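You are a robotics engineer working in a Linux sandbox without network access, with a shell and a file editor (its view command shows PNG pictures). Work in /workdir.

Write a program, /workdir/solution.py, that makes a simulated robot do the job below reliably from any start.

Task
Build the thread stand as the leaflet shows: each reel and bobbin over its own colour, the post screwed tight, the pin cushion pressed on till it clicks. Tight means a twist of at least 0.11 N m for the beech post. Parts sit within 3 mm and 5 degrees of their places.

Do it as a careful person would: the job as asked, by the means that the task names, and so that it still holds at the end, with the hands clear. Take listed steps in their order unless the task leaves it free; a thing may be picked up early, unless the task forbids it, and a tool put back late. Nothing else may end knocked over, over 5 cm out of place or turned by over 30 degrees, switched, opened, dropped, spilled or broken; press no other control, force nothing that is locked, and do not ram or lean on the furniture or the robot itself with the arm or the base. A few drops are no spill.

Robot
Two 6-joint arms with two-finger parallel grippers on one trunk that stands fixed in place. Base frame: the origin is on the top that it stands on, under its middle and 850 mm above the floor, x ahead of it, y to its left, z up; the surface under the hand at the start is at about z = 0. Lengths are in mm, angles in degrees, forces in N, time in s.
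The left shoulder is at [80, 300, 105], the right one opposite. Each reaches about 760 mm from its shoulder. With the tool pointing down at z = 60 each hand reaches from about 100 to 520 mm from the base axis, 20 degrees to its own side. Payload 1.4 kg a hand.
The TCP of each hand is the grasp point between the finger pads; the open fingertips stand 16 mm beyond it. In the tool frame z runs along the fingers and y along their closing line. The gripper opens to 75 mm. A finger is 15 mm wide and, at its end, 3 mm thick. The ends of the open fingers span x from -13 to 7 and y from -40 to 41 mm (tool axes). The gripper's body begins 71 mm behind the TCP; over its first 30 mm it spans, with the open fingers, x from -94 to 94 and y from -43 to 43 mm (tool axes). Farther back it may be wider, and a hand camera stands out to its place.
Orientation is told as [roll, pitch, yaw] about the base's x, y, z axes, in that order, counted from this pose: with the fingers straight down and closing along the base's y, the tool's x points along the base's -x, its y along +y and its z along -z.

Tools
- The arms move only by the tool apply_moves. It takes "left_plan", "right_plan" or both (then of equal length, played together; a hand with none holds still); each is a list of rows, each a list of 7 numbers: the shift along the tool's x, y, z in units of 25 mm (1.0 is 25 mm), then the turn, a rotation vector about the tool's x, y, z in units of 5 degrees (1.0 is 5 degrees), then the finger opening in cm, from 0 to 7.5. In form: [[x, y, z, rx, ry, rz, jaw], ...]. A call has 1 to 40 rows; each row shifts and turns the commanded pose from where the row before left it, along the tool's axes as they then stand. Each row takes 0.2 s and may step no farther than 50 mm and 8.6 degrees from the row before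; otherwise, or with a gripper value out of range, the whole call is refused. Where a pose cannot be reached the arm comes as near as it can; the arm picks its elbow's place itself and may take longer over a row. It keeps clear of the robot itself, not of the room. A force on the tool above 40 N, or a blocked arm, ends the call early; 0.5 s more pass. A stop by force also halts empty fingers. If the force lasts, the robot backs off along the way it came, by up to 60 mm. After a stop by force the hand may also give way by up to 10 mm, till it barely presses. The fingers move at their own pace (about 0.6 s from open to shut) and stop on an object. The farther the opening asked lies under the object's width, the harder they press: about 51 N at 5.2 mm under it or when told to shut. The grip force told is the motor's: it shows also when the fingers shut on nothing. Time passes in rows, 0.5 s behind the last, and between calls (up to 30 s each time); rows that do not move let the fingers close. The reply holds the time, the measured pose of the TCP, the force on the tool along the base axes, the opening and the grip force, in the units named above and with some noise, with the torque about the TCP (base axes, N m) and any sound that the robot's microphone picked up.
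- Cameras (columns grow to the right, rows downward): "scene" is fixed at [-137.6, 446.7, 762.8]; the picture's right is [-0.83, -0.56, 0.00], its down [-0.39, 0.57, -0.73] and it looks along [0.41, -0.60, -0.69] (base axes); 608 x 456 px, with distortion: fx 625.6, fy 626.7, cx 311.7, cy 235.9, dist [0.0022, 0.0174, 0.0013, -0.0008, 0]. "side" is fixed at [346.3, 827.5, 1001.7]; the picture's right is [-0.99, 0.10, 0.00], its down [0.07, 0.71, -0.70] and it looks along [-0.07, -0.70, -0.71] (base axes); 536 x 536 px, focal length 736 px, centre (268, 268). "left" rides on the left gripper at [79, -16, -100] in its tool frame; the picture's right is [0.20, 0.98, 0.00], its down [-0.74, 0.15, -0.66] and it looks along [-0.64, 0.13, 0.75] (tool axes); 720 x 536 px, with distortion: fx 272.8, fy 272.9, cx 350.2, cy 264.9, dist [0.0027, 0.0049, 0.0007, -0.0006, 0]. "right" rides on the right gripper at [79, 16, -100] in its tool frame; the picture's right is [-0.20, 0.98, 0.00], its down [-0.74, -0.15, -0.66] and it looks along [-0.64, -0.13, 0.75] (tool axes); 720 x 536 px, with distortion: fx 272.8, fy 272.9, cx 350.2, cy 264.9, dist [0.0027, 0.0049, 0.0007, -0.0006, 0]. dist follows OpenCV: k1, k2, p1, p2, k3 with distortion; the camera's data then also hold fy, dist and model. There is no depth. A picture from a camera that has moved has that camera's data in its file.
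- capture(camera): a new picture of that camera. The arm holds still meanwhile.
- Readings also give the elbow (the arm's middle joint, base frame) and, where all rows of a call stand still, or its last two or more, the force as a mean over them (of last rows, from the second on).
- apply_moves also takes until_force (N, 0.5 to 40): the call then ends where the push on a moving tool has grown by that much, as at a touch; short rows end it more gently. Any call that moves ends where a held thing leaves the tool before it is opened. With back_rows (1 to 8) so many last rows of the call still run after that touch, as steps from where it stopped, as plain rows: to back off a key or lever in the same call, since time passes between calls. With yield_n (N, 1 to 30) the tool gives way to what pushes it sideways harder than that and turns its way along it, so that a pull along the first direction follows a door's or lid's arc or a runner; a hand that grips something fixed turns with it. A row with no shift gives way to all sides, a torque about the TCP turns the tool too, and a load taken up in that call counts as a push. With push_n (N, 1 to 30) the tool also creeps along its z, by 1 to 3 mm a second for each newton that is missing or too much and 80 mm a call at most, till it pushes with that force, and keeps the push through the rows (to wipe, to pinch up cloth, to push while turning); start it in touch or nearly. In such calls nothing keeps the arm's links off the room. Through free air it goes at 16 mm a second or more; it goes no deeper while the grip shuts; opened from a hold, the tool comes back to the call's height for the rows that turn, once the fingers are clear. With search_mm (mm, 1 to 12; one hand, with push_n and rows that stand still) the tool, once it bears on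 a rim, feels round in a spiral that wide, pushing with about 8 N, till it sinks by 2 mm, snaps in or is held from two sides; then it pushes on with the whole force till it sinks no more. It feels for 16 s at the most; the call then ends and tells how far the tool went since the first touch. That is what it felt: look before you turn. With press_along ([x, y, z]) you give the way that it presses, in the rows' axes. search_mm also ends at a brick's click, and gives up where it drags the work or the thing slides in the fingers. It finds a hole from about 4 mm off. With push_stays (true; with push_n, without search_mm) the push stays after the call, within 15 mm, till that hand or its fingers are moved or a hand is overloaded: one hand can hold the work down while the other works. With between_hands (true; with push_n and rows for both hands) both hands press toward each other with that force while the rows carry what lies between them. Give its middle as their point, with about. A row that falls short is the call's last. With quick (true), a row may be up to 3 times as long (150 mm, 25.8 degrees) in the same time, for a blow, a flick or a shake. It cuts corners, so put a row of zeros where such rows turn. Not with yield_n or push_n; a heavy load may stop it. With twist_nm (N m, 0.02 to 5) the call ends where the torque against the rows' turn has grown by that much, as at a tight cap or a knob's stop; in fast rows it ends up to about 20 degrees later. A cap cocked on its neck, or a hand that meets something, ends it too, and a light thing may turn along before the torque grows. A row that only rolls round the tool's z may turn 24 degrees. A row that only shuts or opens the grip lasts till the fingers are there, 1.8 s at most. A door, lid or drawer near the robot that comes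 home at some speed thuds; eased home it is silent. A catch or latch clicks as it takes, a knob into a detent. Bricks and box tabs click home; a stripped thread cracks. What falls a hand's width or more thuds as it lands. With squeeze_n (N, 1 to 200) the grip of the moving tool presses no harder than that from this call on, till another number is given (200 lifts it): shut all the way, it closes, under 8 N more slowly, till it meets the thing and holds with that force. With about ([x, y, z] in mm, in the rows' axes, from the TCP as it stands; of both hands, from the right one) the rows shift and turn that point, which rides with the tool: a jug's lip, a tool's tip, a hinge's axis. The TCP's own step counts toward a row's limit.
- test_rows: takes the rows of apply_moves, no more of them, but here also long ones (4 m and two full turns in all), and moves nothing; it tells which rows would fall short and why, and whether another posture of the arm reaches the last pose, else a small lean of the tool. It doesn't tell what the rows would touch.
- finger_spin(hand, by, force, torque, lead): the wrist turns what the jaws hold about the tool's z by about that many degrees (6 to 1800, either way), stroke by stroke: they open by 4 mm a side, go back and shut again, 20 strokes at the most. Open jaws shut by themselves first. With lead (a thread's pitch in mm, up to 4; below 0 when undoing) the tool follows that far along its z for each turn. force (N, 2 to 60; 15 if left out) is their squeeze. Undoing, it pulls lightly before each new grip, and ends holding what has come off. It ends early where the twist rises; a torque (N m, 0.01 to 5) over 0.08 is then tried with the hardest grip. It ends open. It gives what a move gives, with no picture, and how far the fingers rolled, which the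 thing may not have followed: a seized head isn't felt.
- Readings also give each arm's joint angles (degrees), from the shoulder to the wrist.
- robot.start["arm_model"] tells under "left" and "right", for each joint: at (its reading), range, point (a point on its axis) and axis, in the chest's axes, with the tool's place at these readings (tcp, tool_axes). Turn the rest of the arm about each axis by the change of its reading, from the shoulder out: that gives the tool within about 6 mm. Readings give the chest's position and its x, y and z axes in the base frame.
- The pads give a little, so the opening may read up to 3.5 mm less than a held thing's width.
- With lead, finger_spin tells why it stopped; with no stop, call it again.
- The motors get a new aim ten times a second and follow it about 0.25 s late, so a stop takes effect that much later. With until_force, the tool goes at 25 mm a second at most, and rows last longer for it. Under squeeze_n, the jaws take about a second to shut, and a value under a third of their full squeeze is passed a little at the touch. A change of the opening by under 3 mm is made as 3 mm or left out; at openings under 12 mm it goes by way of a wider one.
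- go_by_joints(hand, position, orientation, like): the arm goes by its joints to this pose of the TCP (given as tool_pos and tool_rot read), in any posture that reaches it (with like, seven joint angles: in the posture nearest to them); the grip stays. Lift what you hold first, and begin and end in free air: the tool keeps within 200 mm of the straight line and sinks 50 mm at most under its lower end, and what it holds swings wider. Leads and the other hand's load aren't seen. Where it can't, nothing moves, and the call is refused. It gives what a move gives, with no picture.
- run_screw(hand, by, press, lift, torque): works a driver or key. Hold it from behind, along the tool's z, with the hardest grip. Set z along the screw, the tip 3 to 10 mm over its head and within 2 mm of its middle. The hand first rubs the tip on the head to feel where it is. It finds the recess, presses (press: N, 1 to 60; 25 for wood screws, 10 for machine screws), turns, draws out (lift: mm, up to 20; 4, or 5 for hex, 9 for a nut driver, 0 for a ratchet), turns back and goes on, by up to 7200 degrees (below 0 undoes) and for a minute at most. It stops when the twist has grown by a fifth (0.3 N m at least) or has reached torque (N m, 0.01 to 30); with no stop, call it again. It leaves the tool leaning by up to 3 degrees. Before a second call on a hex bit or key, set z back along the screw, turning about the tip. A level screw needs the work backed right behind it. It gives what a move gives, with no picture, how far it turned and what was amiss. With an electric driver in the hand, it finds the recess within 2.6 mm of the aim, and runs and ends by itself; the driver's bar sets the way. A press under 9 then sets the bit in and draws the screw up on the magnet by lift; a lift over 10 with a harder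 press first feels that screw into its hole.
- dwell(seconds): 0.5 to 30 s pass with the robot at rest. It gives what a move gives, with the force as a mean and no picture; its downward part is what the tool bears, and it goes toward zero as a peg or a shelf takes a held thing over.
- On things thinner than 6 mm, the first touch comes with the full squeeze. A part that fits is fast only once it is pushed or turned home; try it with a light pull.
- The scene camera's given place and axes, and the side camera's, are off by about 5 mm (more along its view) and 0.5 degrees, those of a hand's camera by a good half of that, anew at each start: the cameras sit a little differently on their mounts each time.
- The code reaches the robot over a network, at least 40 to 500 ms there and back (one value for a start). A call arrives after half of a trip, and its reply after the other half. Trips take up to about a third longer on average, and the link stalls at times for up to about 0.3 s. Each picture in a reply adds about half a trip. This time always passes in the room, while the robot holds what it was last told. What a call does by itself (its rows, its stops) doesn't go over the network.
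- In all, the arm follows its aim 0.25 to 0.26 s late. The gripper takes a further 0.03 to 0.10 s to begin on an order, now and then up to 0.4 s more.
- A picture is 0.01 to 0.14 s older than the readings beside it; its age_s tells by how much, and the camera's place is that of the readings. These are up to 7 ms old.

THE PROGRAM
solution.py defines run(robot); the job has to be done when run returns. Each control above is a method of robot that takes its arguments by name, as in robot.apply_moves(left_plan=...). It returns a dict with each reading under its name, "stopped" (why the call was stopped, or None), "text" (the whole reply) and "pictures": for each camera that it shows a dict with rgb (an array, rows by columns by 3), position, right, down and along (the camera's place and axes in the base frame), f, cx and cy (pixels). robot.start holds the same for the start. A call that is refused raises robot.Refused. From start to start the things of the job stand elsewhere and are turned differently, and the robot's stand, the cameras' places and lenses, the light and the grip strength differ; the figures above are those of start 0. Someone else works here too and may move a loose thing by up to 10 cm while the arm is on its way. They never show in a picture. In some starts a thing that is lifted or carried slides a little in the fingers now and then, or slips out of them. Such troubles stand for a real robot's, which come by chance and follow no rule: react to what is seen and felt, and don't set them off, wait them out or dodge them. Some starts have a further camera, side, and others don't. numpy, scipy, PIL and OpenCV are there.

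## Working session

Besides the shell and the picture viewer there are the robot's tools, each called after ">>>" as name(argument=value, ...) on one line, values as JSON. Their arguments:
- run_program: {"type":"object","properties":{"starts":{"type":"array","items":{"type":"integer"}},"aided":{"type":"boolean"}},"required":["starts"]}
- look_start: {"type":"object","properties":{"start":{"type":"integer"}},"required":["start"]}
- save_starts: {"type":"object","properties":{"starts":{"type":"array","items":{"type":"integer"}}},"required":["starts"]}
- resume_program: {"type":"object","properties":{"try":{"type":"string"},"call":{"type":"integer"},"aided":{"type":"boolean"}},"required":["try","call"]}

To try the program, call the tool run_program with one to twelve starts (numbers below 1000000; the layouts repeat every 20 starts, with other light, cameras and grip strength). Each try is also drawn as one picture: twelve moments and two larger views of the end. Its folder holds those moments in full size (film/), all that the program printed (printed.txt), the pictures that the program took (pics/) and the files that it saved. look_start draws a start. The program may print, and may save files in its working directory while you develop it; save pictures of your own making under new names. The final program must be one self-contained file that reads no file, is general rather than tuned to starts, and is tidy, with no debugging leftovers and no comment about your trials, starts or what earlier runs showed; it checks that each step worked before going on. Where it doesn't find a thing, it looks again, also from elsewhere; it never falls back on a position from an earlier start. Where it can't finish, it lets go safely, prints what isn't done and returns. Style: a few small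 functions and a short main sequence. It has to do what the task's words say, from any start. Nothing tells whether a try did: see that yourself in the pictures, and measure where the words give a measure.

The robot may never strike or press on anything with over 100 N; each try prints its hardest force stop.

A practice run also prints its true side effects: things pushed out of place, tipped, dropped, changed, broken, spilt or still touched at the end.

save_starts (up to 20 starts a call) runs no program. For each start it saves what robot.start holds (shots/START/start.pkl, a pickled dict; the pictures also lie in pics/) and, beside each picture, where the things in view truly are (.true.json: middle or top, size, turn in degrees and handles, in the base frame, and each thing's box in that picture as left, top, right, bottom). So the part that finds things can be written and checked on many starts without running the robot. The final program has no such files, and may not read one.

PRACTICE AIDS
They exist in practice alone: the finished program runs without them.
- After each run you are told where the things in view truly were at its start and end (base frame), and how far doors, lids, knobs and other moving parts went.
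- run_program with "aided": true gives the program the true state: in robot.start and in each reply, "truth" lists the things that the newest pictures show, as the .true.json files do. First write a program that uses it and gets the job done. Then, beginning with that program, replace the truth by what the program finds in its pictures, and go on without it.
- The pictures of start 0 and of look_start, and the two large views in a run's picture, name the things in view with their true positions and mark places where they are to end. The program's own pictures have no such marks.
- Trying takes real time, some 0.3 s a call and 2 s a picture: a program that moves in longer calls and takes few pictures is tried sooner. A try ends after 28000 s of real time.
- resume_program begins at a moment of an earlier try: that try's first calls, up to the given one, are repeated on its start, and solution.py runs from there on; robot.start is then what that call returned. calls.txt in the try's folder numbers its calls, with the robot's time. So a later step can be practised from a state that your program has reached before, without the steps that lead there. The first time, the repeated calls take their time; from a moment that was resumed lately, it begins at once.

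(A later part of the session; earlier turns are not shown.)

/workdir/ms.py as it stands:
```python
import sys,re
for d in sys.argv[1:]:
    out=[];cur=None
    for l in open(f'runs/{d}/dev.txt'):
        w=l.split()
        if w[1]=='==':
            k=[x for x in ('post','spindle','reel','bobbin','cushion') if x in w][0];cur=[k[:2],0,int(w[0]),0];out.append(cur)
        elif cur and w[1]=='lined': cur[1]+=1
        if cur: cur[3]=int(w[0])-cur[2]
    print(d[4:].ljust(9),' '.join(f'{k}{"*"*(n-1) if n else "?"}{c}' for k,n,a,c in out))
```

>>> run_program(starts=[13,14,15,16,18,19,26,37,40,43,52,66], aided=true)

```text
start 13: the program ran to its end; ended at 1000 s after 650 calls; force stops 0; side effects: none; picture: runs/030_start13/film.png
truly, at the start (base frame, mm): stone stand foot middle [296.0, -64.0, 21.0], turned -94.0 degrees; brass spindle middle [345.0, 232.0, 53.0], turned -90.0 degrees; red cotton reel middle [335.0, -300.0, 25.0], turned -90.0 degrees; red machine bobbin middle [265.0, -250.0, 10.0], turned -90.0 degrees; brass spindle middle [345.0, 187.0, 53.0], turned -90.0 degrees; blue cotton reel middle [335.0, -198.0, 25.0], turned -90.0 degrees; blue machine bobbin middle [265.0, -352.0, 10.0], turned -90.0 degrees; brass spindle middle [345.0, 143.0, 53.0], turned -90.0 degrees; yellow cotton reel middle [335.0, -352.0, 25.0], turned -90.0 degrees; yellow machine bobbin middle [265.0, -199.0, 10.0], turned -90.0 degrees; brass spindle middle [345.0, 97.0, 53.0], turned -90.0 degrees; green cotton reel middle [335.0, -249.0, 25.0], turned -90.0 degrees; green machine bobbin middle [265.0, -301.0, 10.0], turned -90.0 degrees; beech post middle [268.0, 210.0, 58.0], turned -90.0 degrees; purple pin cushion middle [268.0,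 125.0, 22.0], turned -90.0 degrees; reel tray middle [300.0, -275.0, 6.0], turned -90.0 degrees
truly, at the end (base frame, mm): stone stand foot middle [296.0, -64.0, 21.0], turned -94.0 degrees; brass spindle middle [251.0, -13.0, 54.0], turned -139.0 degrees; red cotton reel middle [252.0, -13.0, 57.0], turned -56.0 degrees; red machine bobbin middle [251.0, -13.0, 84.0], turned -48.0 degrees; brass spindle middle [245.0, -110.0, 54.0], turned -138.0 degrees; blue cotton reel middle [244.0, -110.0, 57.0], turned -64.0 degrees; blue machine bobbin middle [245.0, -110.0, 84.0], turned -26.0 degrees; brass spindle middle [347.0, -20.0, 54.0], turned -109.0 degrees; yellow cotton reel middle [346.0, -20.0, 57.0], turned 39.0 degrees; yellow machine bobbin middle [347.0, -20.0, 84.0], turned -72.0 degrees; brass spindle middle [342.0, -115.0, 54.0], turned -110.0 degrees; green cotton reel middle [342.0, -115.0, 57.0], turned -112.0 degrees; green machine bobbin middle [342.0, -115.0, 84.0], turned -55.0 degrees; beech post middle [296.0, -64.0, 83.0], turned -125.0 degrees; purple pin cushion middle [296.0, -64.0, 143.0], turned -97.0 degrees; reel tray middle [300.0, -275.0, 6.0], turned -90.0 degrees
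The thread stand is built.
VERDICT 16 off: [] calls 650 heard [(639, 'snap')]

start 14: the program ran to its end; ended at 1271 s after 631 calls; force stops 0; side effects: none; picture: runs/030_start14/film.png
truly, at the start (base frame, mm): stone stand foot middle [311.0, -71.0, 21.0], turned -93.0 degrees; brass spindle middle [345.0, 232.0, 53.0], turned -90.0 degrees; red cotton reel middle [335.0, -300.0, 25.0], turned -90.0 degrees; red machine bobbin middle [265.0, -250.0, 10.0], turned -90.0 degrees; brass spindle middle [345.0, 187.0, 53.0], turned -90.0 degrees; blue cotton reel middle [335.0, -198.0, 25.0], turned -90.0 degrees; blue machine bobbin middle [265.0, -352.0, 10.0], turned -90.0 degrees; brass spindle middle [345.0, 143.0, 53.0], turned -90.0 degrees; yellow cotton reel middle [335.0, -352.0, 25.0], turned -90.0 degrees; yellow machine bobbin middle [265.0, -199.0, 10.0], turned -90.0 degrees; brass spindle middle [345.0, 97.0, 53.0], turned -90.0 degrees; green cotton reel middle [335.0, -249.0, 25.0], turned -90.0 degrees; green machine bobbin middle [265.0, -301.0, 10.0], turned -90.0 degrees; beech post middle [268.0, 210.0, 58.0], turned -90.0 degrees; purple pin cushion middle [268.0, 125.0, 22.0], turned -90.0 degrees; reel tray middle [300.0, -275.0, 6.0], turned -90.0 degrees
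truly, at the end (base frame, mm): stone stand foot middle [311.0, -71.0, 21.0], turned -93.0 degrees; brass spindle middle [265.0, -21.0, 54.0], turned -130.0 degrees; red cotton reel middle [265.0, -21.0, 57.0], turned -58.0 degrees; red machine bobbin middle [265.0, -21.0, 84.0], turned -59.0 degrees; brass spindle middle [260.0, -117.0, 54.0], turned -135.0 degrees; blue cotton reel middle [260.0, -117.0, 57.0], turned -68.0 degrees; blue machine bobbin middle [260.0, -117.0, 84.0], turned -29.0 degrees; brass spindle middle [361.0, -25.0, 54.0], turned -106.0 degrees; yellow cotton reel middle [361.0, -25.0, 57.0], turned -33.0 degrees; yellow machine bobbin middle [361.0, -25.0, 84.0], turned -73.0 degrees; brass spindle middle [356.0, -121.0, 54.0], turned -105.0 degrees; green cotton reel middle [356.0, -122.0, 57.0], turned -103.0 degrees; green machine bobbin middle [356.0, -121.0, 84.0], turned -59.0 degrees; beech post middle [311.0, -71.0, 83.0], turned -123.0 degrees; purple pin cushion middle [311.0, -71.0, 143.0], turned -111.0 degrees; reel tray middle [299.0, -273.0, 6.0], turned -90.0 degrees
The thread stand is built.
VERDICT 16 off: [] calls 631 heard [(620, 'snap')]

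start 15: the program ran to its end; ended at 442 s after 199 calls; force stops 0; side effects: none; picture: runs/030_start15/film.png
truly, at the start (base frame, mm): stone stand foot middle [294.0, -60.0, 21.0], turned -87.0 degrees; brass spindle middle [345.0, 232.0, 53.0], turned -90.0 degrees; red cotton reel middle [335.0, -300.0, 25.0], turned -90.0 degrees; red machine bobbin middle [265.0, -250.0, 10.0], turned -90.0 degrees; brass spindle middle [345.0, 187.0, 53.0], turned -90.0 degrees; blue cotton reel middle [335.0, -198.0, 25.0], turned -90.0 degrees; blue machine bobbin middle [265.0, -352.0, 10.0], turned -90.0 degrees; brass spindle middle [345.0, 143.0, 53.0], turned -90.0 degrees; yellow cotton reel middle [335.0, -352.0, 25.0], turned -90.0 degrees; yellow machine bobbin middle [265.0, -199.0, 10.0], turned -90.0 degrees; brass spindle middle [345.0, 97.0, 53.0], turned -90.0 degrees; green cotton reel middle [335.0, -249.0, 25.0], turned -90.0 degrees; green machine bobbin middle [265.0, -301.0, 10.0], turned -90.0 degrees; beech post middle [268.0, 210.0, 58.0], turned -90.0 degrees; purple pin cushion middle [268.0, 125.0, 22.0], turned -90.0 degrees; reel tray middle [300.0, -275.0, 6.0], turned -90.0 degrees
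truly, at the end (base frame, mm): stone stand foot middle [374.0, -21.0, 21.0], turned -90.0 degrees; brass spindle middle [345.0, 233.0, 53.0], turned -90.0 degrees; red cotton reel middle [335.0, -300.0, 25.0], turned -90.0 degrees; red machine bobbin middle [265.0, -250.0, 10.0], turned -90.0 degrees; brass spindle middle [345.0, 188.0, 53.0], turned -90.0 degrees; blue cotton reel middle [335.0, -198.0, 25.0], turned -90.0 degrees; blue machine bobbin middle [265.0, -352.0, 10.0], turned -90.0 degrees; brass spindle middle [345.0, 143.0, 53.0], turned -90.0 degrees; yellow cotton reel middle [335.0, -352.0, 25.0], turned -90.0 degrees; yellow machine bobbin middle [265.0, -199.0, 10.0], turned -90.0 degrees; brass spindle middle [345.0, 98.0, 53.0], turned -90.0 degrees; green cotton reel middle [335.0, -249.0, 25.0], turned -90.0 degrees; green machine bobbin middle [265.0, -301.0, 10.0], turned -90.0 degrees; beech post middle [374.0, -21.0, 87.0], turned -113.0 degrees; purple pin cushion middle [268.0, 125.0, 22.0], turned -90.0 degrees; reel tray middle [300.0, -275.0, 6.0], turned -90.0 degrees
wood post: it is not on its stud
wood post: the wood post is not where it was
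wood post: the wood post is not where it was
wood post: the wood post is not where it was
wood post: the wood post is not where it was
Not done: wood post, brass spindle over the green ring, brass spindle over the yellow ring, brass spindle over the blue ring, brass spindle over the red ring, green reel over the green ring, yellow reel over the yellow ring, blue reel over the blue ring, red reel over the red ring, green bobbin over the green ring, yellow bobbin over the yellow ring, blue bobbin over the blue ring, red bobbin over the red ring, purple cushion
VERDICT 16 off: [('brass spindle', [345.0, 233.0, 53.0], 0), ('red cotton reel', [335.0, -300.0, 25.0], 0), ('red machine bobbin', [265.0, -250.0, 10.0], 0), ('brass spindle', [345.0, 188.0, 53.0], 0), ('blue cotton reel', [335.0, -198.0, 25.0], 0), ('blue machine bobbin', [265.0, -352.0, 10.0], 0), ('brass spindle', [345.0, 143.0, 53.0], 0), ('yellow cotton reel', [335.0, -352.0, 25.0], 0), ('yellow machine bobbin', [265.0, -199.0, 10.0], 0), ('brass spindle', [345.0, 98.0, 53.0], 0), ('green cotton reel', [335.0, -249.0, 25.0], 0), ('green machine bobbin', [265.0, -301.0, 10.0], 0), ('beech post', [374.0, -21.0, 87.0], 0), ('purple pin cushion', [268.0, 125.0, 22.0], 0)] calls 199 heard []

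start 16: the program ran to its end; ended at 1034 s after 612 calls; force stops 0; side effects: none; picture: runs/030_start16/film.png
truly, at the start (base frame, mm): stone stand foot middle [300.0, -50.0, 21.0], turned -90.0 degrees; brass spindle middle [345.0, 232.0, 53.0], turned -90.0 degrees; red cotton reel middle [335.0, -300.0, 25.0], turned -90.0 degrees; red machine bobbin middle [265.0, -250.0, 10.0], turned -90.0 degrees; brass spindle middle [345.0, 187.0, 53.0], turned -90.0 degrees; blue cotton reel middle [335.0, -198.0, 25.0], turned -90.0 degrees; blue machine bobbin middle [265.0, -352.0, 10.0], turned -90.0 degrees; brass spindle middle [345.0, 143.0, 53.0], turned -90.0 degrees; yellow cotton reel middle [335.0, -352.0, 25.0], turned -90.0 degrees; yellow machine bobbin middle [265.0, -199.0, 10.0], turned -90.0 degrees; brass spindle middle [345.0, 97.0, 53.0], turned -90.0 degrees; green cotton reel middle [335.0, -249.0, 25.0], turned -90.0 degrees; green machine bobbin middle [265.0, -301.0, 10.0], turned -90.0 degrees; beech post middle [268.0, 210.0, 58.0], turned -90.0 degrees; purple pin cushion middle [268.0, 125.0, 22.0], turned -90.0 degrees; reel tray middle [300.0, -275.0, 6.0], turned -90.0 degrees
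truly, at the end (base frame, mm): stone stand foot middle [300.0, -50.0, 21.0], turned -90.0 degrees; brass spindle middle [252.0, -2.0, 54.0], turned -138.0 degrees; red cotton reel middle [251.0, -3.0, 57.0], turned -56.0 degrees; red machine bobbin middle [252.0, -2.0, 84.0], turned -52.0 degrees; brass spindle middle [252.0, -99.0, 54.0], turned -133.0 degrees; blue cotton reel middle [252.0, -99.0, 57.0], turned -61.0 degrees; blue machine bobbin middle [252.0, -99.0, 84.0], turned -23.0 degrees; brass spindle middle [348.0, -2.0, 54.0], turned -107.0 degrees; yellow cotton reel middle [348.0, -3.0, 57.0], turned 40.0 degrees; yellow machine bobbin middle [348.0, -2.0, 84.0], turned -68.0 degrees; brass spindle middle [348.0, -98.0, 54.0], turned -99.0 degrees; green cotton reel middle [348.0, -99.0, 57.0], turned -99.0 degrees; green machine bobbin middle [348.0, -98.0, 84.0], turned -54.0 degrees; beech post middle [300.0, -50.0, 83.0], turned -123.0 degrees; purple pin cushion middle [300.0, -50.0, 143.0], turned -96.0 degrees; reel tray middle [300.0, -273.0, 6.0], turned -90.0 degrees
The thread stand is built.
VERDICT 16 off: [] calls 612 heard [(601, 'snap')]

start 18: the program ran to its end; ended at 1025 s after 677 calls; force stops 0; side effects: none; picture: runs/030_start18/film.png
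truly, at the start (base frame, mm): stone stand foot middle [300.0, -50.0, 21.0], turned -90.0 degrees; brass spindle middle [345.0, 232.0, 53.0], turned -90.0 degrees; red cotton reel middle [335.0, -300.0, 25.0], turned -90.0 degrees; red machine bobbin middle [265.0, -250.0, 10.0], turned -90.0 degrees; brass spindle middle [345.0, 187.0, 53.0], turned -90.0 degrees; blue cotton reel middle [335.0, -198.0, 25.0], turned -90.0 degrees; blue machine bobbin middle [265.0, -352.0, 10.0], turned -90.0 degrees; brass spindle middle [345.0, 143.0, 53.0], turned -90.0 degrees; yellow cotton reel middle [335.0, -352.0, 25.0], turned -90.0 degrees; yellow machine bobbin middle [265.0, -199.0, 10.0], turned -90.0 degrees; brass spindle middle [345.0, 97.0, 53.0], turned -90.0 degrees; green cotton reel middle [335.0, -249.0, 25.0], turned -90.0 degrees; green machine bobbin middle [265.0, -301.0, 10.0], turned -90.0 degrees; beech post middle [268.0, 210.0, 58.0], turned -90.0 degrees; purple pin cushion middle [268.0, 125.0, 22.0], turned -90.0 degrees; reel tray middle [300.0, -275.0, 6.0], turned -90.0 degrees
truly, at the end (base frame, mm): stone stand foot middle [300.0, -50.0, 21.0], turned -90.0 degrees; brass spindle middle [252.0, -2.0, 54.0], turned -135.0 degrees; red cotton reel middle [252.0, -3.0, 57.0], turned -48.0 degrees; red machine bobbin middle [251.0, -2.0, 84.0], turned -58.0 degrees; brass spindle middle [252.0, -98.0, 54.0], turned -136.0 degrees; blue cotton reel middle [252.0, -99.0, 57.0], turned -68.0 degrees; blue machine bobbin middle [252.0, -98.0, 84.0], turned -25.0 degrees; brass spindle middle [348.0, -2.0, 54.0], turned -102.0 degrees; yellow cotton reel middle [348.0, -1.0, 57.0], turned -13.0 degrees; yellow machine bobbin middle [348.0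, -2.0, 84.0], turned -69.0 degrees; brass spindle middle [348.0, -98.0, 54.0], turned -101.0 degrees; green cotton reel middle [347.0, -97.0, 57.0], turned -102.0 degrees; green machine bobbin middle [348.0, -98.0, 84.0], turned -56.0 degrees; beech post middle [300.0, -50.0, 83.0], turned -123.0 degrees; purple pin cushion middle [300.0, -50.0, 143.0], turned -97.0 degrees; reel tray middle [300.0, -274.0, 6.0], turned -90.0 degrees
green bobbin over the green ring: the green bobbin is not where it was
The thread stand is built.
VERDICT 16 off: [] calls 677 heard [(666, 'snap')]

start 19: the program ran to its end; ended at 388 s after 195 calls; force stops 0; side effects: none; picture: runs/030_start19/film.png
truly, at the start (base frame, mm): stone stand foot middle [300.0, -50.0, 21.0], turned -90.0 degrees; brass spindle middle [345.0, 232.0, 53.0], turned -90.0 degrees; red cotton reel middle [335.0, -300.0, 25.0], turned -90.0 degrees; red machine bobbin middle [265.0, -250.0, 10.0], turned -90.0 degrees; brass spindle middle [345.0, 187.0, 53.0], turned -90.0 degrees; blue cotton reel middle [335.0, -198.0, 25.0], turned -90.0 degrees; blue machine bobbin middle [265.0, -352.0, 10.0], turned -90.0 degrees; brass spindle middle [345.0, 143.0, 53.0], turned -90.0 degrees; yellow cotton reel middle [335.0, -352.0, 25.0], turned -90.0 degrees; yellow machine bobbin middle [265.0, -199.0, 10.0], turned -90.0 degrees; brass spindle middle [345.0, 97.0, 53.0], turned -90.0 degrees; green cotton reel middle [335.0, -249.0, 25.0], turned -90.0 degrees; green machine bobbin middle [265.0, -301.0, 10.0], turned -90.0 degrees; beech post middle [268.0, 210.0, 58.0], turned -90.0 degrees; purple pin cushion middle [268.0, 125.0, 22.0], turned -90.0 degrees; reel tray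 middle [300.0, -275.0, 6.0], turned -90.0 degrees
truly, at the end (base frame, mm): stone stand foot middle [369.0, -54.0, 21.0], turned -100.0 degrees; brass spindle middle [345.0, 232.0, 53.0], turned -90.0 degrees; red cotton reel middle [335.0, -300.0, 25.0], turned -90.0 degrees; red machine bobbin middle [265.0, -250.0, 10.0], turned -90.0 degrees; brass spindle middle [345.0, 187.0, 53.0], turned -90.0 degrees; blue cotton reel middle [335.0, -198.0, 25.0], turned -90.0 degrees; blue machine bobbin middle [265.0, -352.0, 10.0], turned -90.0 degrees; brass spindle middle [345.0, 142.0, 53.0], turned -90.0 degrees; yellow cotton reel middle [335.0, -352.0, 25.0], turned -90.0 degrees; yellow machine bobbin middle [265.0, -199.0, 10.0], turned -90.0 degrees; brass spindle middle [345.0, 97.0, 53.0], turned -90.0 degrees; green cotton reel middle [335.0, -249.0, 25.0], turned -90.0 degrees; green machine bobbin middle [265.0, -301.0, 10.0], turned -90.0 degrees; beech post middle [369.0, -54.0, 87.0], turned -116.0 degrees; purple pin cushion middle [268.0, 125.0, 22.0], turned -90.0 degrees; reel tray middle [300.0, -275.0, 6.0], turned -90.0 degrees
wood post: it is not on its stud
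wood post: the wood post is not where it was
wood post: the wood post is not where it was
wood post: the wood post is not where it was
wood post: the wood post is not where it was
Not done: wood post, brass spindle over the green ring, brass spindle over the yellow ring, brass spindle over the blue ring, brass spindle over the red ring, green reel over the green ring, yellow reel over the yellow ring, blue reel over the blue ring, red reel over the red ring, green bobbin over the green ring, yellow bobbin over the yellow ring, blue bobbin over the blue ring, red bobbin over the red ring, purple cushion
VERDICT 16 off: [('brass spindle', [345.0, 232.0, 53.0], 0), ('red cotton reel', [335.0, -300.0, 25.0], 0), ('red machine bobbin', [265.0, -250.0, 10.0], 0), ('brass spindle', [345.0, 187.0, 53.0], 0), ('blue cotton reel', [335.0, -198.0, 25.0], 0), ('blue machine bobbin', [265.0, -352.0, 10.0], 0), ('brass spindle', [345.0, 142.0, 53.0], 0), ('yellow cotton reel', [335.0, -352.0, 25.0], 0), ('yellow machine bobbin', [265.0, -199.0, 10.0], 0), ('brass spindle', [345.0, 97.0, 53.0], 0), ('green cotton reel', [335.0, -249.0, 25.0], 0), ('green machine bobbin', [265.0, -301.0, 10.0], 0), ('beech post', [369.0, -54.0, 87.0], 0), ('purple pin cushion', [268.0, 125.0, 22.0], 0)] calls 195 heard []

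start 26: the program ran to its end; ended at 1027 s after 595 calls; force stops 0; side effects: none; picture: runs/030_start26/film.png
truly, at the start (base frame, mm): stone stand foot middle [302.0, -69.0, 21.0], turned -85.0 degrees; brass spindle middle [345.0, 232.0, 53.0], turned -90.0 degrees; red cotton reel middle [335.0, -300.0, 25.0], turned -90.0 degrees; red machine bobbin middle [265.0, -250.0, 10.0], turned -90.0 degrees; brass spindle middle [345.0, 187.0, 53.0], turned -90.0 degrees; blue cotton reel middle [335.0, -198.0, 25.0], turned -90.0 degrees; blue machine bobbin middle [265.0, -352.0, 10.0], turned -90.0 degrees; brass spindle middle [345.0, 143.0, 53.0], turned -90.0 degrees; yellow cotton reel middle [335.0, -352.0, 25.0], turned -90.0 degrees; yellow machine bobbin middle [265.0, -199.0, 10.0], turned -90.0 degrees; brass spindle middle [345.0, 97.0, 53.0], turned -90.0 degrees; green cotton reel middle [335.0, -249.0, 25.0], turned -90.0 degrees; green machine bobbin middle [265.0, -301.0, 10.0], turned -90.0 degrees; beech post middle [268.0, 210.0, 58.0], turned -90.0 degrees; purple pin cushion middle [268.0, 125.0, 22.0], turned -90.0 degrees; reel tray middle [300.0, -275.0, 6.0], turned -90.0 degrees
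truly, at the end (base frame, mm): stone stand foot middle [302.0, -69.0, 21.0], turned -85.0 degrees; brass spindle middle [249.0, -26.0, 54.0], turned -172.0 degrees; red cotton reel middle [249.0, -27.0, 57.0], turned -46.0 degrees; red machine bobbin middle [249.0, -26.0, 84.0], turned -49.0 degrees; brass spindle middle [258.0, -122.0, 54.0], turned -125.0 degrees; blue cotton reel middle [257.0, -122.0, 57.0], turned -66.0 degrees; blue machine bobbin middle [258.0, -122.0, 84.0], turned -29.0 degrees; brass spindle middle [345.0, -18.0, 54.0], turned -110.0 degrees; yellow cotton reel middle [345.0, -18.0, 57.0], turned -33.0 degrees; yellow machine bobbin middle [345.0, -18.0, 84.0], turned -69.0 degrees; brass spindle middle [354.0, -113.0, 54.0], turned -89.0 degrees; green cotton reel middle [354.0, -113.0, 57.0], turned -101.0 degrees; green machine bobbin middle [354.0, -113.0, 84.0], turned -57.0 degrees; beech post middle [302.0, -69.0, 83.0], turned -124.0 degrees; purple pin cushion middle [302.0, -69.0, 143.0], turned -110.0 degrees; reel tray middle [300.0, -275.0, 6.0], turned -90.0 degrees
The thread stand is built.
VERDICT 16 off: [] calls 595 heard [(584, 'snap')]

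start 37: the program ran to its end; ended at 895 s after 584 calls; force stops 0; side effects: none; picture: runs/030_start37/film.png
truly, at the start (base frame, mm): stone stand foot middle [300.0, -50.0, 21.0], turned -90.0 degrees; brass spindle middle [345.0, 232.0, 53.0], turned -90.0 degrees; red cotton reel middle [335.0, -300.0, 25.0], turned -90.0 degrees; red machine bobbin middle [265.0, -250.0, 10.0], turned -90.0 degrees; brass spindle middle [345.0, 187.0, 53.0], turned -90.0 degrees; blue cotton reel middle [335.0, -198.0, 25.0], turned -90.0 degrees; blue machine bobbin middle [265.0, -352.0, 10.0], turned -90.0 degrees; brass spindle middle [345.0, 143.0, 53.0], turned -90.0 degrees; yellow cotton reel middle [335.0, -352.0, 25.0], turned -90.0 degrees; yellow machine bobbin middle [265.0, -199.0, 10.0], turned -90.0 degrees; brass spindle middle [345.0, 97.0, 53.0], turned -90.0 degrees; green cotton reel middle [335.0, -249.0, 25.0], turned -90.0 degrees; green machine bobbin middle [265.0, -301.0, 10.0], turned -90.0 degrees; beech post middle [268.0, 210.0, 58.0], turned -90.0 degrees; purple pin cushion middle [268.0, 125.0, 22.0], turned -90.0 degrees; reel tray middle [300.0, -275.0, 6.0], turned -90.0 degrees
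truly, at the end (base frame, mm): stone stand foot middle [300.0, -50.0, 21.0], turned -90.0 degrees; brass spindle middle [252.0, -2.0, 54.0], turned -139.0 degrees; red cotton reel middle [251.0, -3.0, 57.0], turned -56.0 degrees; red machine bobbin middle [252.0, -2.0, 84.0], turned -47.0 degrees; brass spindle middle [252.0, -98.0, 54.0], turned -137.0 degrees; blue cotton reel middle [251.0, -99.0, 57.0], turned -64.0 degrees; blue machine bobbin middle [252.0, -98.0, 84.0], turned -28.0 degrees; brass spindle middle [348.0, -2.0, 54.0], turned -108.0 degrees; yellow cotton reel middle [348.0, -2.0, 57.0], turned 26.0 degrees; yellow machine bobbin middle [348.0, -2.0, 84.0], turned -70.0 degrees; brass spindle middle [348.0, -98.0, 54.0], turned -97.0 degrees; green cotton reel middle [348.0, -99.0, 57.0], turned -99.0 degrees; green machine bobbin middle [348.0, -98.0, 84.0], turned -54.0 degrees; beech post middle [300.0, -50.0, 83.0], turned -122.0 degrees; purple pin cushion middle [300.0, -50.0, 143.0], turned -96.0 degrees; reel tray middle [300.0, -275.0, 6.0], turned -90.0 degrees
The thread stand is built.
VERDICT 16 off: [] calls 584 heard [(573, 'snap')]

start 40: the program ran to its end; ended at 1087 s after 622 calls; force stops 0; side effects: none; picture: runs/030_start40/film.png
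truly, at the start (base frame, mm): stone stand foot middle [298.0, -52.0, 21.0], turned -88.0 degrees; brass spindle middle [345.0, 232.0, 53.0], turned -90.0 degrees; red cotton reel middle [335.0, -300.0, 25.0], turned -90.0 degrees; red machine bobbin middle [265.0, -250.0, 10.0], turned -90.0 degrees; brass spindle middle [345.0, 187.0, 53.0], turned -90.0 degrees; blue cotton reel middle [335.0, -198.0, 25.0], turned -90.0 degrees; blue machine bobbin middle [265.0, -352.0, 10.0], turned -90.0 degrees; brass spindle middle [345.0, 143.0, 53.0], turned -90.0 degrees; yellow cotton reel middle [335.0, -352.0, 25.0], turned -90.0 degrees; yellow machine bobbin middle [265.0, -199.0, 10.0], turned -90.0 degrees; brass spindle middle [345.0, 97.0, 53.0], turned -90.0 degrees; green cotton reel middle [335.0, -249.0, 25.0], turned -90.0 degrees; green machine bobbin middle [265.0, -301.0, 10.0], turned -90.0 degrees; beech post middle [268.0, 210.0, 58.0], turned -90.0 degrees; purple pin cushion middle [268.0, 125.0, 22.0], turned -90.0 degrees; reel tray middle [300.0, -275.0, 6.0], turned -90.0 degrees
truly, at the end (base frame, mm): stone stand foot middle [298.0, -52.0, 21.0], turned -88.0 degrees; brass spindle middle [248.0, -6.0, 54.0], turned -140.0 degrees; red cotton reel middle [247.0, -6.0, 57.0], turned -53.0 degrees; red machine bobbin middle [248.0, -6.0, 84.0], turned -51.0 degrees; brass spindle middle [252.0, -102.0, 54.0], turned -129.0 degrees; blue cotton reel middle [251.0, -102.0, 57.0], turned -62.0 degrees; blue machine bobbin middle [252.0, -102.0, 84.0], turned -20.0 degrees; brass spindle middle [344.0, -2.0, 54.0], turned -111.0 degrees; yellow cotton reel middle [344.0, -2.0, 57.0], turned -7.0 degrees; yellow machine bobbin middle [344.0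, -2.0, 84.0], turned -67.0 degrees; brass spindle middle [348.0, -98.0, 54.0], turned -92.0 degrees; green cotton reel middle [347.0, -99.0, 57.0], turned -97.0 degrees; green machine bobbin middle [348.0, -98.0, 84.0], turned -33.0 degrees; beech post middle [298.0, -52.0, 83.0], turned -123.0 degrees; purple pin cushion middle [298.0, -52.0, 143.0], turned -100.0 degrees; reel tray middle [304.0, -261.0, 6.0], turned -91.0 degrees
brass spindle over the yellow ring: the brass spindle is not where it was
The thread stand is built.
VERDICT 16 off: [] calls 622 heard [(611, 'snap')]

start 43: the program ran to its end; ended at 1034 s after 621 calls; force stops 0; side effects: none; picture: runs/030_start43/film.png
truly, at the start (base frame, mm): stone stand foot middle [299.0, -69.0, 21.0], turned -93.0 degrees; brass spindle middle [345.0, 232.0, 53.0], turned -90.0 degrees; red cotton reel middle [335.0, -300.0, 25.0], turned -90.0 degrees; red machine bobbin middle [265.0, -250.0, 10.0], turned -90.0 degrees; brass spindle middle [345.0, 187.0, 53.0], turned -90.0 degrees; blue cotton reel middle [335.0, -198.0, 25.0], turned -90.0 degrees; blue machine bobbin middle [265.0, -352.0, 10.0], turned -90.0 degrees; brass spindle middle [345.0, 143.0, 53.0], turned -90.0 degrees; yellow cotton reel middle [335.0, -352.0, 25.0], turned -90.0 degrees; yellow machine bobbin middle [265.0, -199.0, 10.0], turned -90.0 degrees; brass spindle middle [345.0, 97.0, 53.0], turned -90.0 degrees; green cotton reel middle [335.0, -249.0, 25.0], turned -90.0 degrees; green machine bobbin middle [265.0, -301.0, 10.0], turned -90.0 degrees; beech post middle [268.0, 210.0, 58.0], turned -90.0 degrees; purple pin cushion middle [268.0, 125.0, 22.0], turned -90.0 degrees; reel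 tray middle [300.0, -275.0, 6.0], turned -90.0 degrees
truly, at the end (base frame, mm): stone stand foot middle [299.0, -68.0, 21.0], turned -93.0 degrees; brass spindle middle [253.0, -19.0, 54.0], turned -140.0 degrees; red cotton reel middle [253.0, -19.0, 57.0], turned -58.0 degrees; red machine bobbin middle [253.0, -19.0, 84.0], turned -49.0 degrees; brass spindle middle [249.0, -115.0, 54.0], turned -141.0 degrees; blue cotton reel middle [249.0, -115.0, 57.0], turned -65.0 degrees; blue machine bobbin middle [249.0, -115.0, 84.0], turned -29.0 degrees; brass spindle middle [349.0, -23.0, 54.0], turned -108.0 degrees; yellow cotton reel middle [349.0, -24.0, 57.0], turned 37.0 degrees; yellow machine bobbin middle [349.0, -23.0, 84.0], turned -70.0 degrees; brass spindle middle [346.0, -119.0, 54.0], turned -91.0 degrees; green cotton reel middle [346.0, -119.0, 57.0], turned -113.0 degrees; green machine bobbin middle [346.0, -119.0, 84.0], turned -56.0 degrees; beech post middle [299.0, -68.0, 83.0], turned -124.0 degrees; purple pin cushion middle [299.0, -68.0, 143.0], turned -110.0 degrees; reel tray middle [300.0, -275.0, 6.0], turned -90.0 degrees
The thread stand is built.
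VERDICT 16 off: [] calls 621 heard [(610, 'snap')]

start 52: the program ran to its end; ended at 1043 s after 604 calls; force stops 0; side effects: none; picture: runs/030_start52/film.png
truly, at the start (base frame, mm): stone stand foot middle [292.0, -50.0, 21.0], turned -89.0 degrees; brass spindle middle [345.0, 232.0, 53.0], turned -90.0 degrees; red cotton reel middle [335.0, -300.0, 25.0], turned -90.0 degrees; red machine bobbin middle [265.0, -250.0, 10.0], turned -90.0 degrees; brass spindle middle [345.0, 187.0, 53.0], turned -90.0 degrees; blue cotton reel middle [335.0, -198.0, 25.0], turned -90.0 degrees; blue machine bobbin middle [265.0, -352.0, 10.0], turned -90.0 degrees; brass spindle middle [345.0, 143.0, 53.0], turned -90.0 degrees; yellow cotton reel middle [335.0, -352.0, 25.0], turned -90.0 degrees; yellow machine bobbin middle [265.0, -199.0, 10.0], turned -90.0 degrees; brass spindle middle [345.0, 97.0, 53.0], turned -90.0 degrees; green cotton reel middle [335.0, -249.0, 25.0], turned -90.0 degrees; green machine bobbin middle [265.0, -301.0, 10.0], turned -90.0 degrees; beech post middle [268.0, 210.0, 58.0], turned -90.0 degrees; purple pin cushion middle [268.0, 125.0, 22.0], turned -90.0 degrees; reel tray middle [300.0, -275.0, 6.0], turned -90.0 degrees
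truly, at the end (base frame, mm): stone stand foot middle [292.0, -50.0, 21.0], turned -89.0 degrees; brass spindle middle [243.0, -3.0, 54.0], turned -134.0 degrees; red cotton reel middle [243.0, -3.0, 57.0], turned -54.0 degrees; red machine bobbin middle [243.0, -3.0, 84.0], turned -45.0 degrees; brass spindle middle [245.0, -99.0, 54.0], turned -130.0 degrees; blue cotton reel middle [245.0, -99.0, 57.0], turned -60.0 degrees; blue machine bobbin middle [245.0, -99.0, 84.0], turned -25.0 degrees; brass spindle middle [339.0, -2.0, 54.0], turned -104.0 degrees; yellow cotton reel middle [339.0, -2.0, 57.0], turned 41.0 degrees; yellow machine bobbin middle [339.0, -2.0, 84.0], turned -67.0 degrees; brass spindle middle [341.0, -98.0, 54.0], turned -99.0 degrees; green cotton reel middle [340.0, -98.0, 57.0], turned -99.0 degrees; green machine bobbin middle [341.0, -98.0, 84.0], turned -52.0 degrees; beech post middle [292.0, -50.0, 83.0], turned -122.0 degrees; purple pin cushion middle [292.0, -50.0, 143.0], turned -105.0 degrees; reel tray middle [300.0, -275.0, 6.0], turned -90.0 degrees
The thread stand is built.
VERDICT 16 off: [] calls 604 heard [(592, 'snap')]

start 66: the program ran to its end; ended at 899 s after 584 calls; force stops 0; side effects: none; picture: runs/030_start66/film.png
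truly, at the start (base frame, mm): stone stand foot middle [302.0, -69.0, 21.0], turned -85.0 degrees; brass spindle middle [345.0, 232.0, 53.0], turned -90.0 degrees; red cotton reel middle [335.0, -300.0, 25.0], turned -90.0 degrees; red machine bobbin middle [265.0, -250.0, 10.0], turned -90.0 degrees; brass spindle middle [345.0, 187.0, 53.0], turned -90.0 degrees; blue cotton reel middle [335.0, -198.0, 25.0], turned -90.0 degrees; blue machine bobbin middle [265.0, -352.0, 10.0], turned -90.0 degrees; brass spindle middle [345.0, 143.0, 53.0], turned -90.0 degrees; yellow cotton reel middle [335.0, -352.0, 25.0], turned -90.0 degrees; yellow machine bobbin middle [265.0, -199.0, 10.0], turned -90.0 degrees; brass spindle middle [345.0, 97.0, 53.0], turned -90.0 degrees; green cotton reel middle [335.0, -249.0, 25.0], turned -90.0 degrees; green machine bobbin middle [265.0, -301.0, 10.0], turned -90.0 degrees; beech post middle [268.0, 210.0, 58.0], turned -90.0 degrees; purple pin cushion middle [268.0, 125.0, 22.0], turned -90.0 degrees; reel tray middle [300.0, -275.0, 6.0], turned -90.0 degrees
truly, at the end (base frame, mm): stone stand foot middle [302.0, -69.0, 21.0], turned -85.0 degrees; brass spindle middle [249.0, -26.0, 54.0], turned -173.0 degrees; red cotton reel middle [249.0, -26.0, 57.0], turned -46.0 degrees; red machine bobbin middle [249.0, -26.0, 84.0], turned -49.0 degrees; brass spindle middle [258.0, -122.0, 54.0], turned -124.0 degrees; blue cotton reel middle [257.0, -122.0, 57.0], turned -68.0 degrees; blue machine bobbin middle [258.0, -122.0, 84.0], turned -31.0 degrees; brass spindle middle [345.0, -17.0, 54.0], turned -109.0 degrees; yellow cotton reel middle [345.0, -17.0, 57.0], turned -33.0 degrees; yellow machine bobbin middle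 [345.0, -18.0, 84.0], turned -68.0 degrees; brass spindle middle [354.0, -113.0, 54.0], turned -98.0 degrees; green cotton reel middle [353.0, -114.0, 57.0], turned -102.0 degrees; green machine bobbin middle [354.0, -113.0, 84.0], turned -56.0 degrees; beech post middle [302.0, -69.0, 83.0], turned -124.0 degrees; purple pin cushion middle [302.0, -69.0, 143.0], turned -110.0 degrees; reel tray middle [300.0, -275.0, 6.0], turned -90.0 degrees
The thread stand is built.
VERDICT 16 off: [] calls 584 heard [(573, 'snap')]
```

```bash
cd /workdir; for s in 15 19; do echo "--- $s"; cut -c1-260 runs/030_start$s/dev.txt; done; python3 ms.py 030_start{13,14,16,18,26,37,40,43,52,66}
```

```text
--- 15
49 errors [[-4.9, 11.6, -9.7, 0.6, 0.6, 2.2], [6.0, -0.7, -0.4, -0.5, 1.3, -0.4]] 14
49 == wood post left (12, 0, 0) [261. 191.   4.]
64    see wood post 0.34 108 0.0 [4, 2, 4, 2, 1, 0.01] [-0.  0.  0.  0.  0.]
64    see wood post 0.16 113 0.0 [4, 2, 4, 2, 1, 0.01] [-0.  0.  0.  0.  0.]
64    see wood post 0.17 123 0.0 [4, 2, 4, 2, 1, 0.01] [-0.  0.  0.  0.  0.]
76  lined [ 0.9 -0.8  9.9] lean 1.4 err (array([-1.2, -0.4, -0.5]), 1)
77  lowered [-0.7  0.9 -6.8] [-0.1, 0.5, 0.0]
84    see foot 0.0 241 0.0 [3, 3, 2, 1, 1, 1] [ 0. -0.  0.  0.  0.]
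84 FAILED it is not on its stud []
108  looked round [344. -51.  28.] [('wood post', [342.0, -48.0, 34.0]), ('brass spindle', [338.0, 205.0, 8.0]), ('brass spindle', [334.0, 161.0, 8.0]), ('brass spindle', [330.0, 116.0, 8.0]), ('brass spindle', [326.0, 71.0, 8.0]), ('green reel', [357.0, -244.
108 == wood post right (12, 0, 0) [342. -48.  34.]
111    see wood post 0.0 144 0.0 [5, 5, 2, 0.7, 0.7, 0.01] [0. 0. 0. 0. 0.]
111 FAILED the wood post is not where it was []
135  looked round [343. -51.  28.] [('wood post', [341.0, -47.0, 32.0]), ('brass spindle', [334.0, 161.0, 8.0]), ('brass spindle', [325.0, 72.0, 8.0]), ('brass spindle', [329.0, 116.0, 8.0]), ('brass spindle', [338.0, 206.0, 8.0]), ('green reel', [372.0, -264.
135 == wood post right (12, 0, 0) [341. -47.  32.]
138    see wood post 0.0 144 0.0 [5, 5, 2, 0.7, 0.7, 0.01] [0. 0. 0. 0. 0.]
138 FAILED the wood post is not where it was []
162  looked round [343. -52.  28.] [('wood post', [341.0, -47.0, 33.0]), ('brass spindle', [338.0, 205.0, 8.0]), ('brass spindle', [334.0, 160.0, 8.0]), ('brass spindle', [421.0, 97.0, 8.0]), ('brass spindle', [330.0, 115.0, 8.0]), ('green reel', [375.0, -276.
162 == wood post right (12, 0, 0) [341. -47.  33.]
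165    see wood post 0.0 142 0.0 [5, 5, 2, 0.7, 0.7, 0.01] [0. 0. 0. 0. 0.]
165 FAILED the wood post is not where it was []
189  looked round [344. -51.  28.] [('wood post', [342.0, -48.0, 34.0]), ('brass spindle', [338.0, 205.0, 8.0]), ('brass spindle', [334.0, 161.0, 8.0]), ('brass spindle', [330.0, 116.0, 8.0]), ('brass spindle', [326.0, 71.0, 8.0]), ('green reel', [374.0, -270.
189 == wood post right (12, 0, 0) [342. -48.  34.]
192    see wood post 0.0 142 0.0 [5, 5, 2, 0.7, 0.7, 0.01] [0. 0. 0. 0. 0.]
192 FAILED the wood post is not where it was []
--- 19
47 errors [[-9.1, 6.3, -6.3, -3.2, 1.3, 3.5], [3.5, 0.3, -1.9, -4.0, 1.9, 7.4]] 14
47 == wood post left (22, 0, 0) [285. 193.   4.]
84  lined [ 0.5 -0.6  5.4] lean 1.1 err (array([ 1. , -1. , -0.5]), 1)
85  lowered [ 0.2 -0.1 -9.8] [-2.2, 2.2, -0.5]
92    see foot 0.0 209 0.0 [3, 3, 2, 1, 1, 1] [ 0.  0.  0. -0. -0.]
92 FAILED it is not on its stud []
112  looked round [371. -78.  28.] [('wood post', [369.0, -74.0, 33.0]), ('brass spindle', [362.0, 213.0, 8.0]), ('brass spindle', [360.0, 168.0, 8.0]), ('brass spindle', [446.0, 55.0, 8.0]), ('brass spindle', [358.0, 123.0, 8.0]), ('green reel', [362.0, -283.
112 == wood post right (12, 0, 0) [369. -74.  33.]
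115    see wood post 0.0 141 0.0 [5, 5, 2, 0.7, 0.7, 0.01] [0. 0. 0. 0. 0.]
115 FAILED the wood post is not where it was []
135  looked round [371. -78.  28.] [('wood post', [370.0, -74.0, 34.0]), ('brass spindle', [361.0, 167.0, 8.0]), ('brass spindle', [358.0, 123.0, 8.0]), ('brass spindle', [356.0, 77.0, 8.0]), ('brass spindle', [363.0, 213.0, 8.0]), ('green reel', [366.0, -288.
135 == wood post right (12, 0, 0) [370. -74.  34.]
138    see wood post 0.0 141 0.0 [5, 5, 2, 0.7, 0.7, 0.01] [0. 0. 0. 0. 0.]
138 FAILED the wood post is not where it was []
162  looked round [372. -78.  28.] [('wood post', [370.0, -73.0, 33.0]), ('brass spindle', [363.0, 212.0, 8.0]), ('brass spindle', [361.0, 167.0, 8.0]), ('brass spindle', [358.0, 122.0, 8.0]), ('brass spindle', [355.0, 77.0, 8.0]), ('green reel', [363.0, -283.
162 == wood post right (12, 0, 0) [370. -73.  33.]
165    see wood post 0.0 143 0.0 [5, 5, 2, 0.7, 0.7, 0.01] [0. 0. 0. 0. 0.]
165 FAILED the wood post is not where it was []
185  looked round [371. -78.  28.] [('wood post', [370.0, -74.0, 33.0]), ('brass spindle', [362.0, 213.0, 8.0]), ('brass spindle', [360.0, 168.0, 8.0]), ('brass spindle', [446.0, 55.0, 8.0]), ('brass spindle', [359.0, 121.0, 8.0]), ('green reel', [362.0, -283.
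185 == wood post right (12, 0, 0) [370. -74.  33.]
188    see wood post 0.0 143 0.0 [5, 5, 2, 0.7, 0.7, 0.01] [0. 0. 0. 0. 0.]
188 FAILED the wood post is not where it was []
start13   po78 sp37 sp45 sp*68 sp58 re29 re26 re29 re34 bo34 bo42 bo36 bo36 cu38
start14   po67 sp48 sp56 sp64 sp28 re30 re31 re30 re*37 bo41 bo39 bo35 bo33 cu34
start16   po80 sp35 sp28 sp53 sp43 re30 re28 re28 re32 bo39 bo35 bo40 bo45 cu36
start18   po71 sp43 sp36 sp58 sp28 re34 re33 re32 re34 bo?25 bo38 bo*70 bo41 bo39 cu35
start26   po86 sp33 sp32 sp41 sp*49 re31 re32 re28 re28 bo33 bo35 bo32 bo35 cu40
start37   po72 sp31 sp28 sp36 sp58 re31 re31 re28 re33 bo38 bo34 bo32 bo38 cu34
start40   po64 sp44 sp?29 sp32 sp30 sp*37 re29 re30 re28 re33 bo39 bo39 bo33 bo50 cu45
start43   po72 sp41 sp40 sp34 sp37 re30 re29 re33 re30 bo40 bo*56 bo36 bo47 cu36
start52   po93 sp30 sp47 sp49 sp30 re28 re27 re28 re32 bo34 bo38 bo35 bo36 cu36
start66   po88 sp31 sp36 sp46 sp30 re28 re32 re28 re28 bo34 bo39 bo32 bo37 cu35
```

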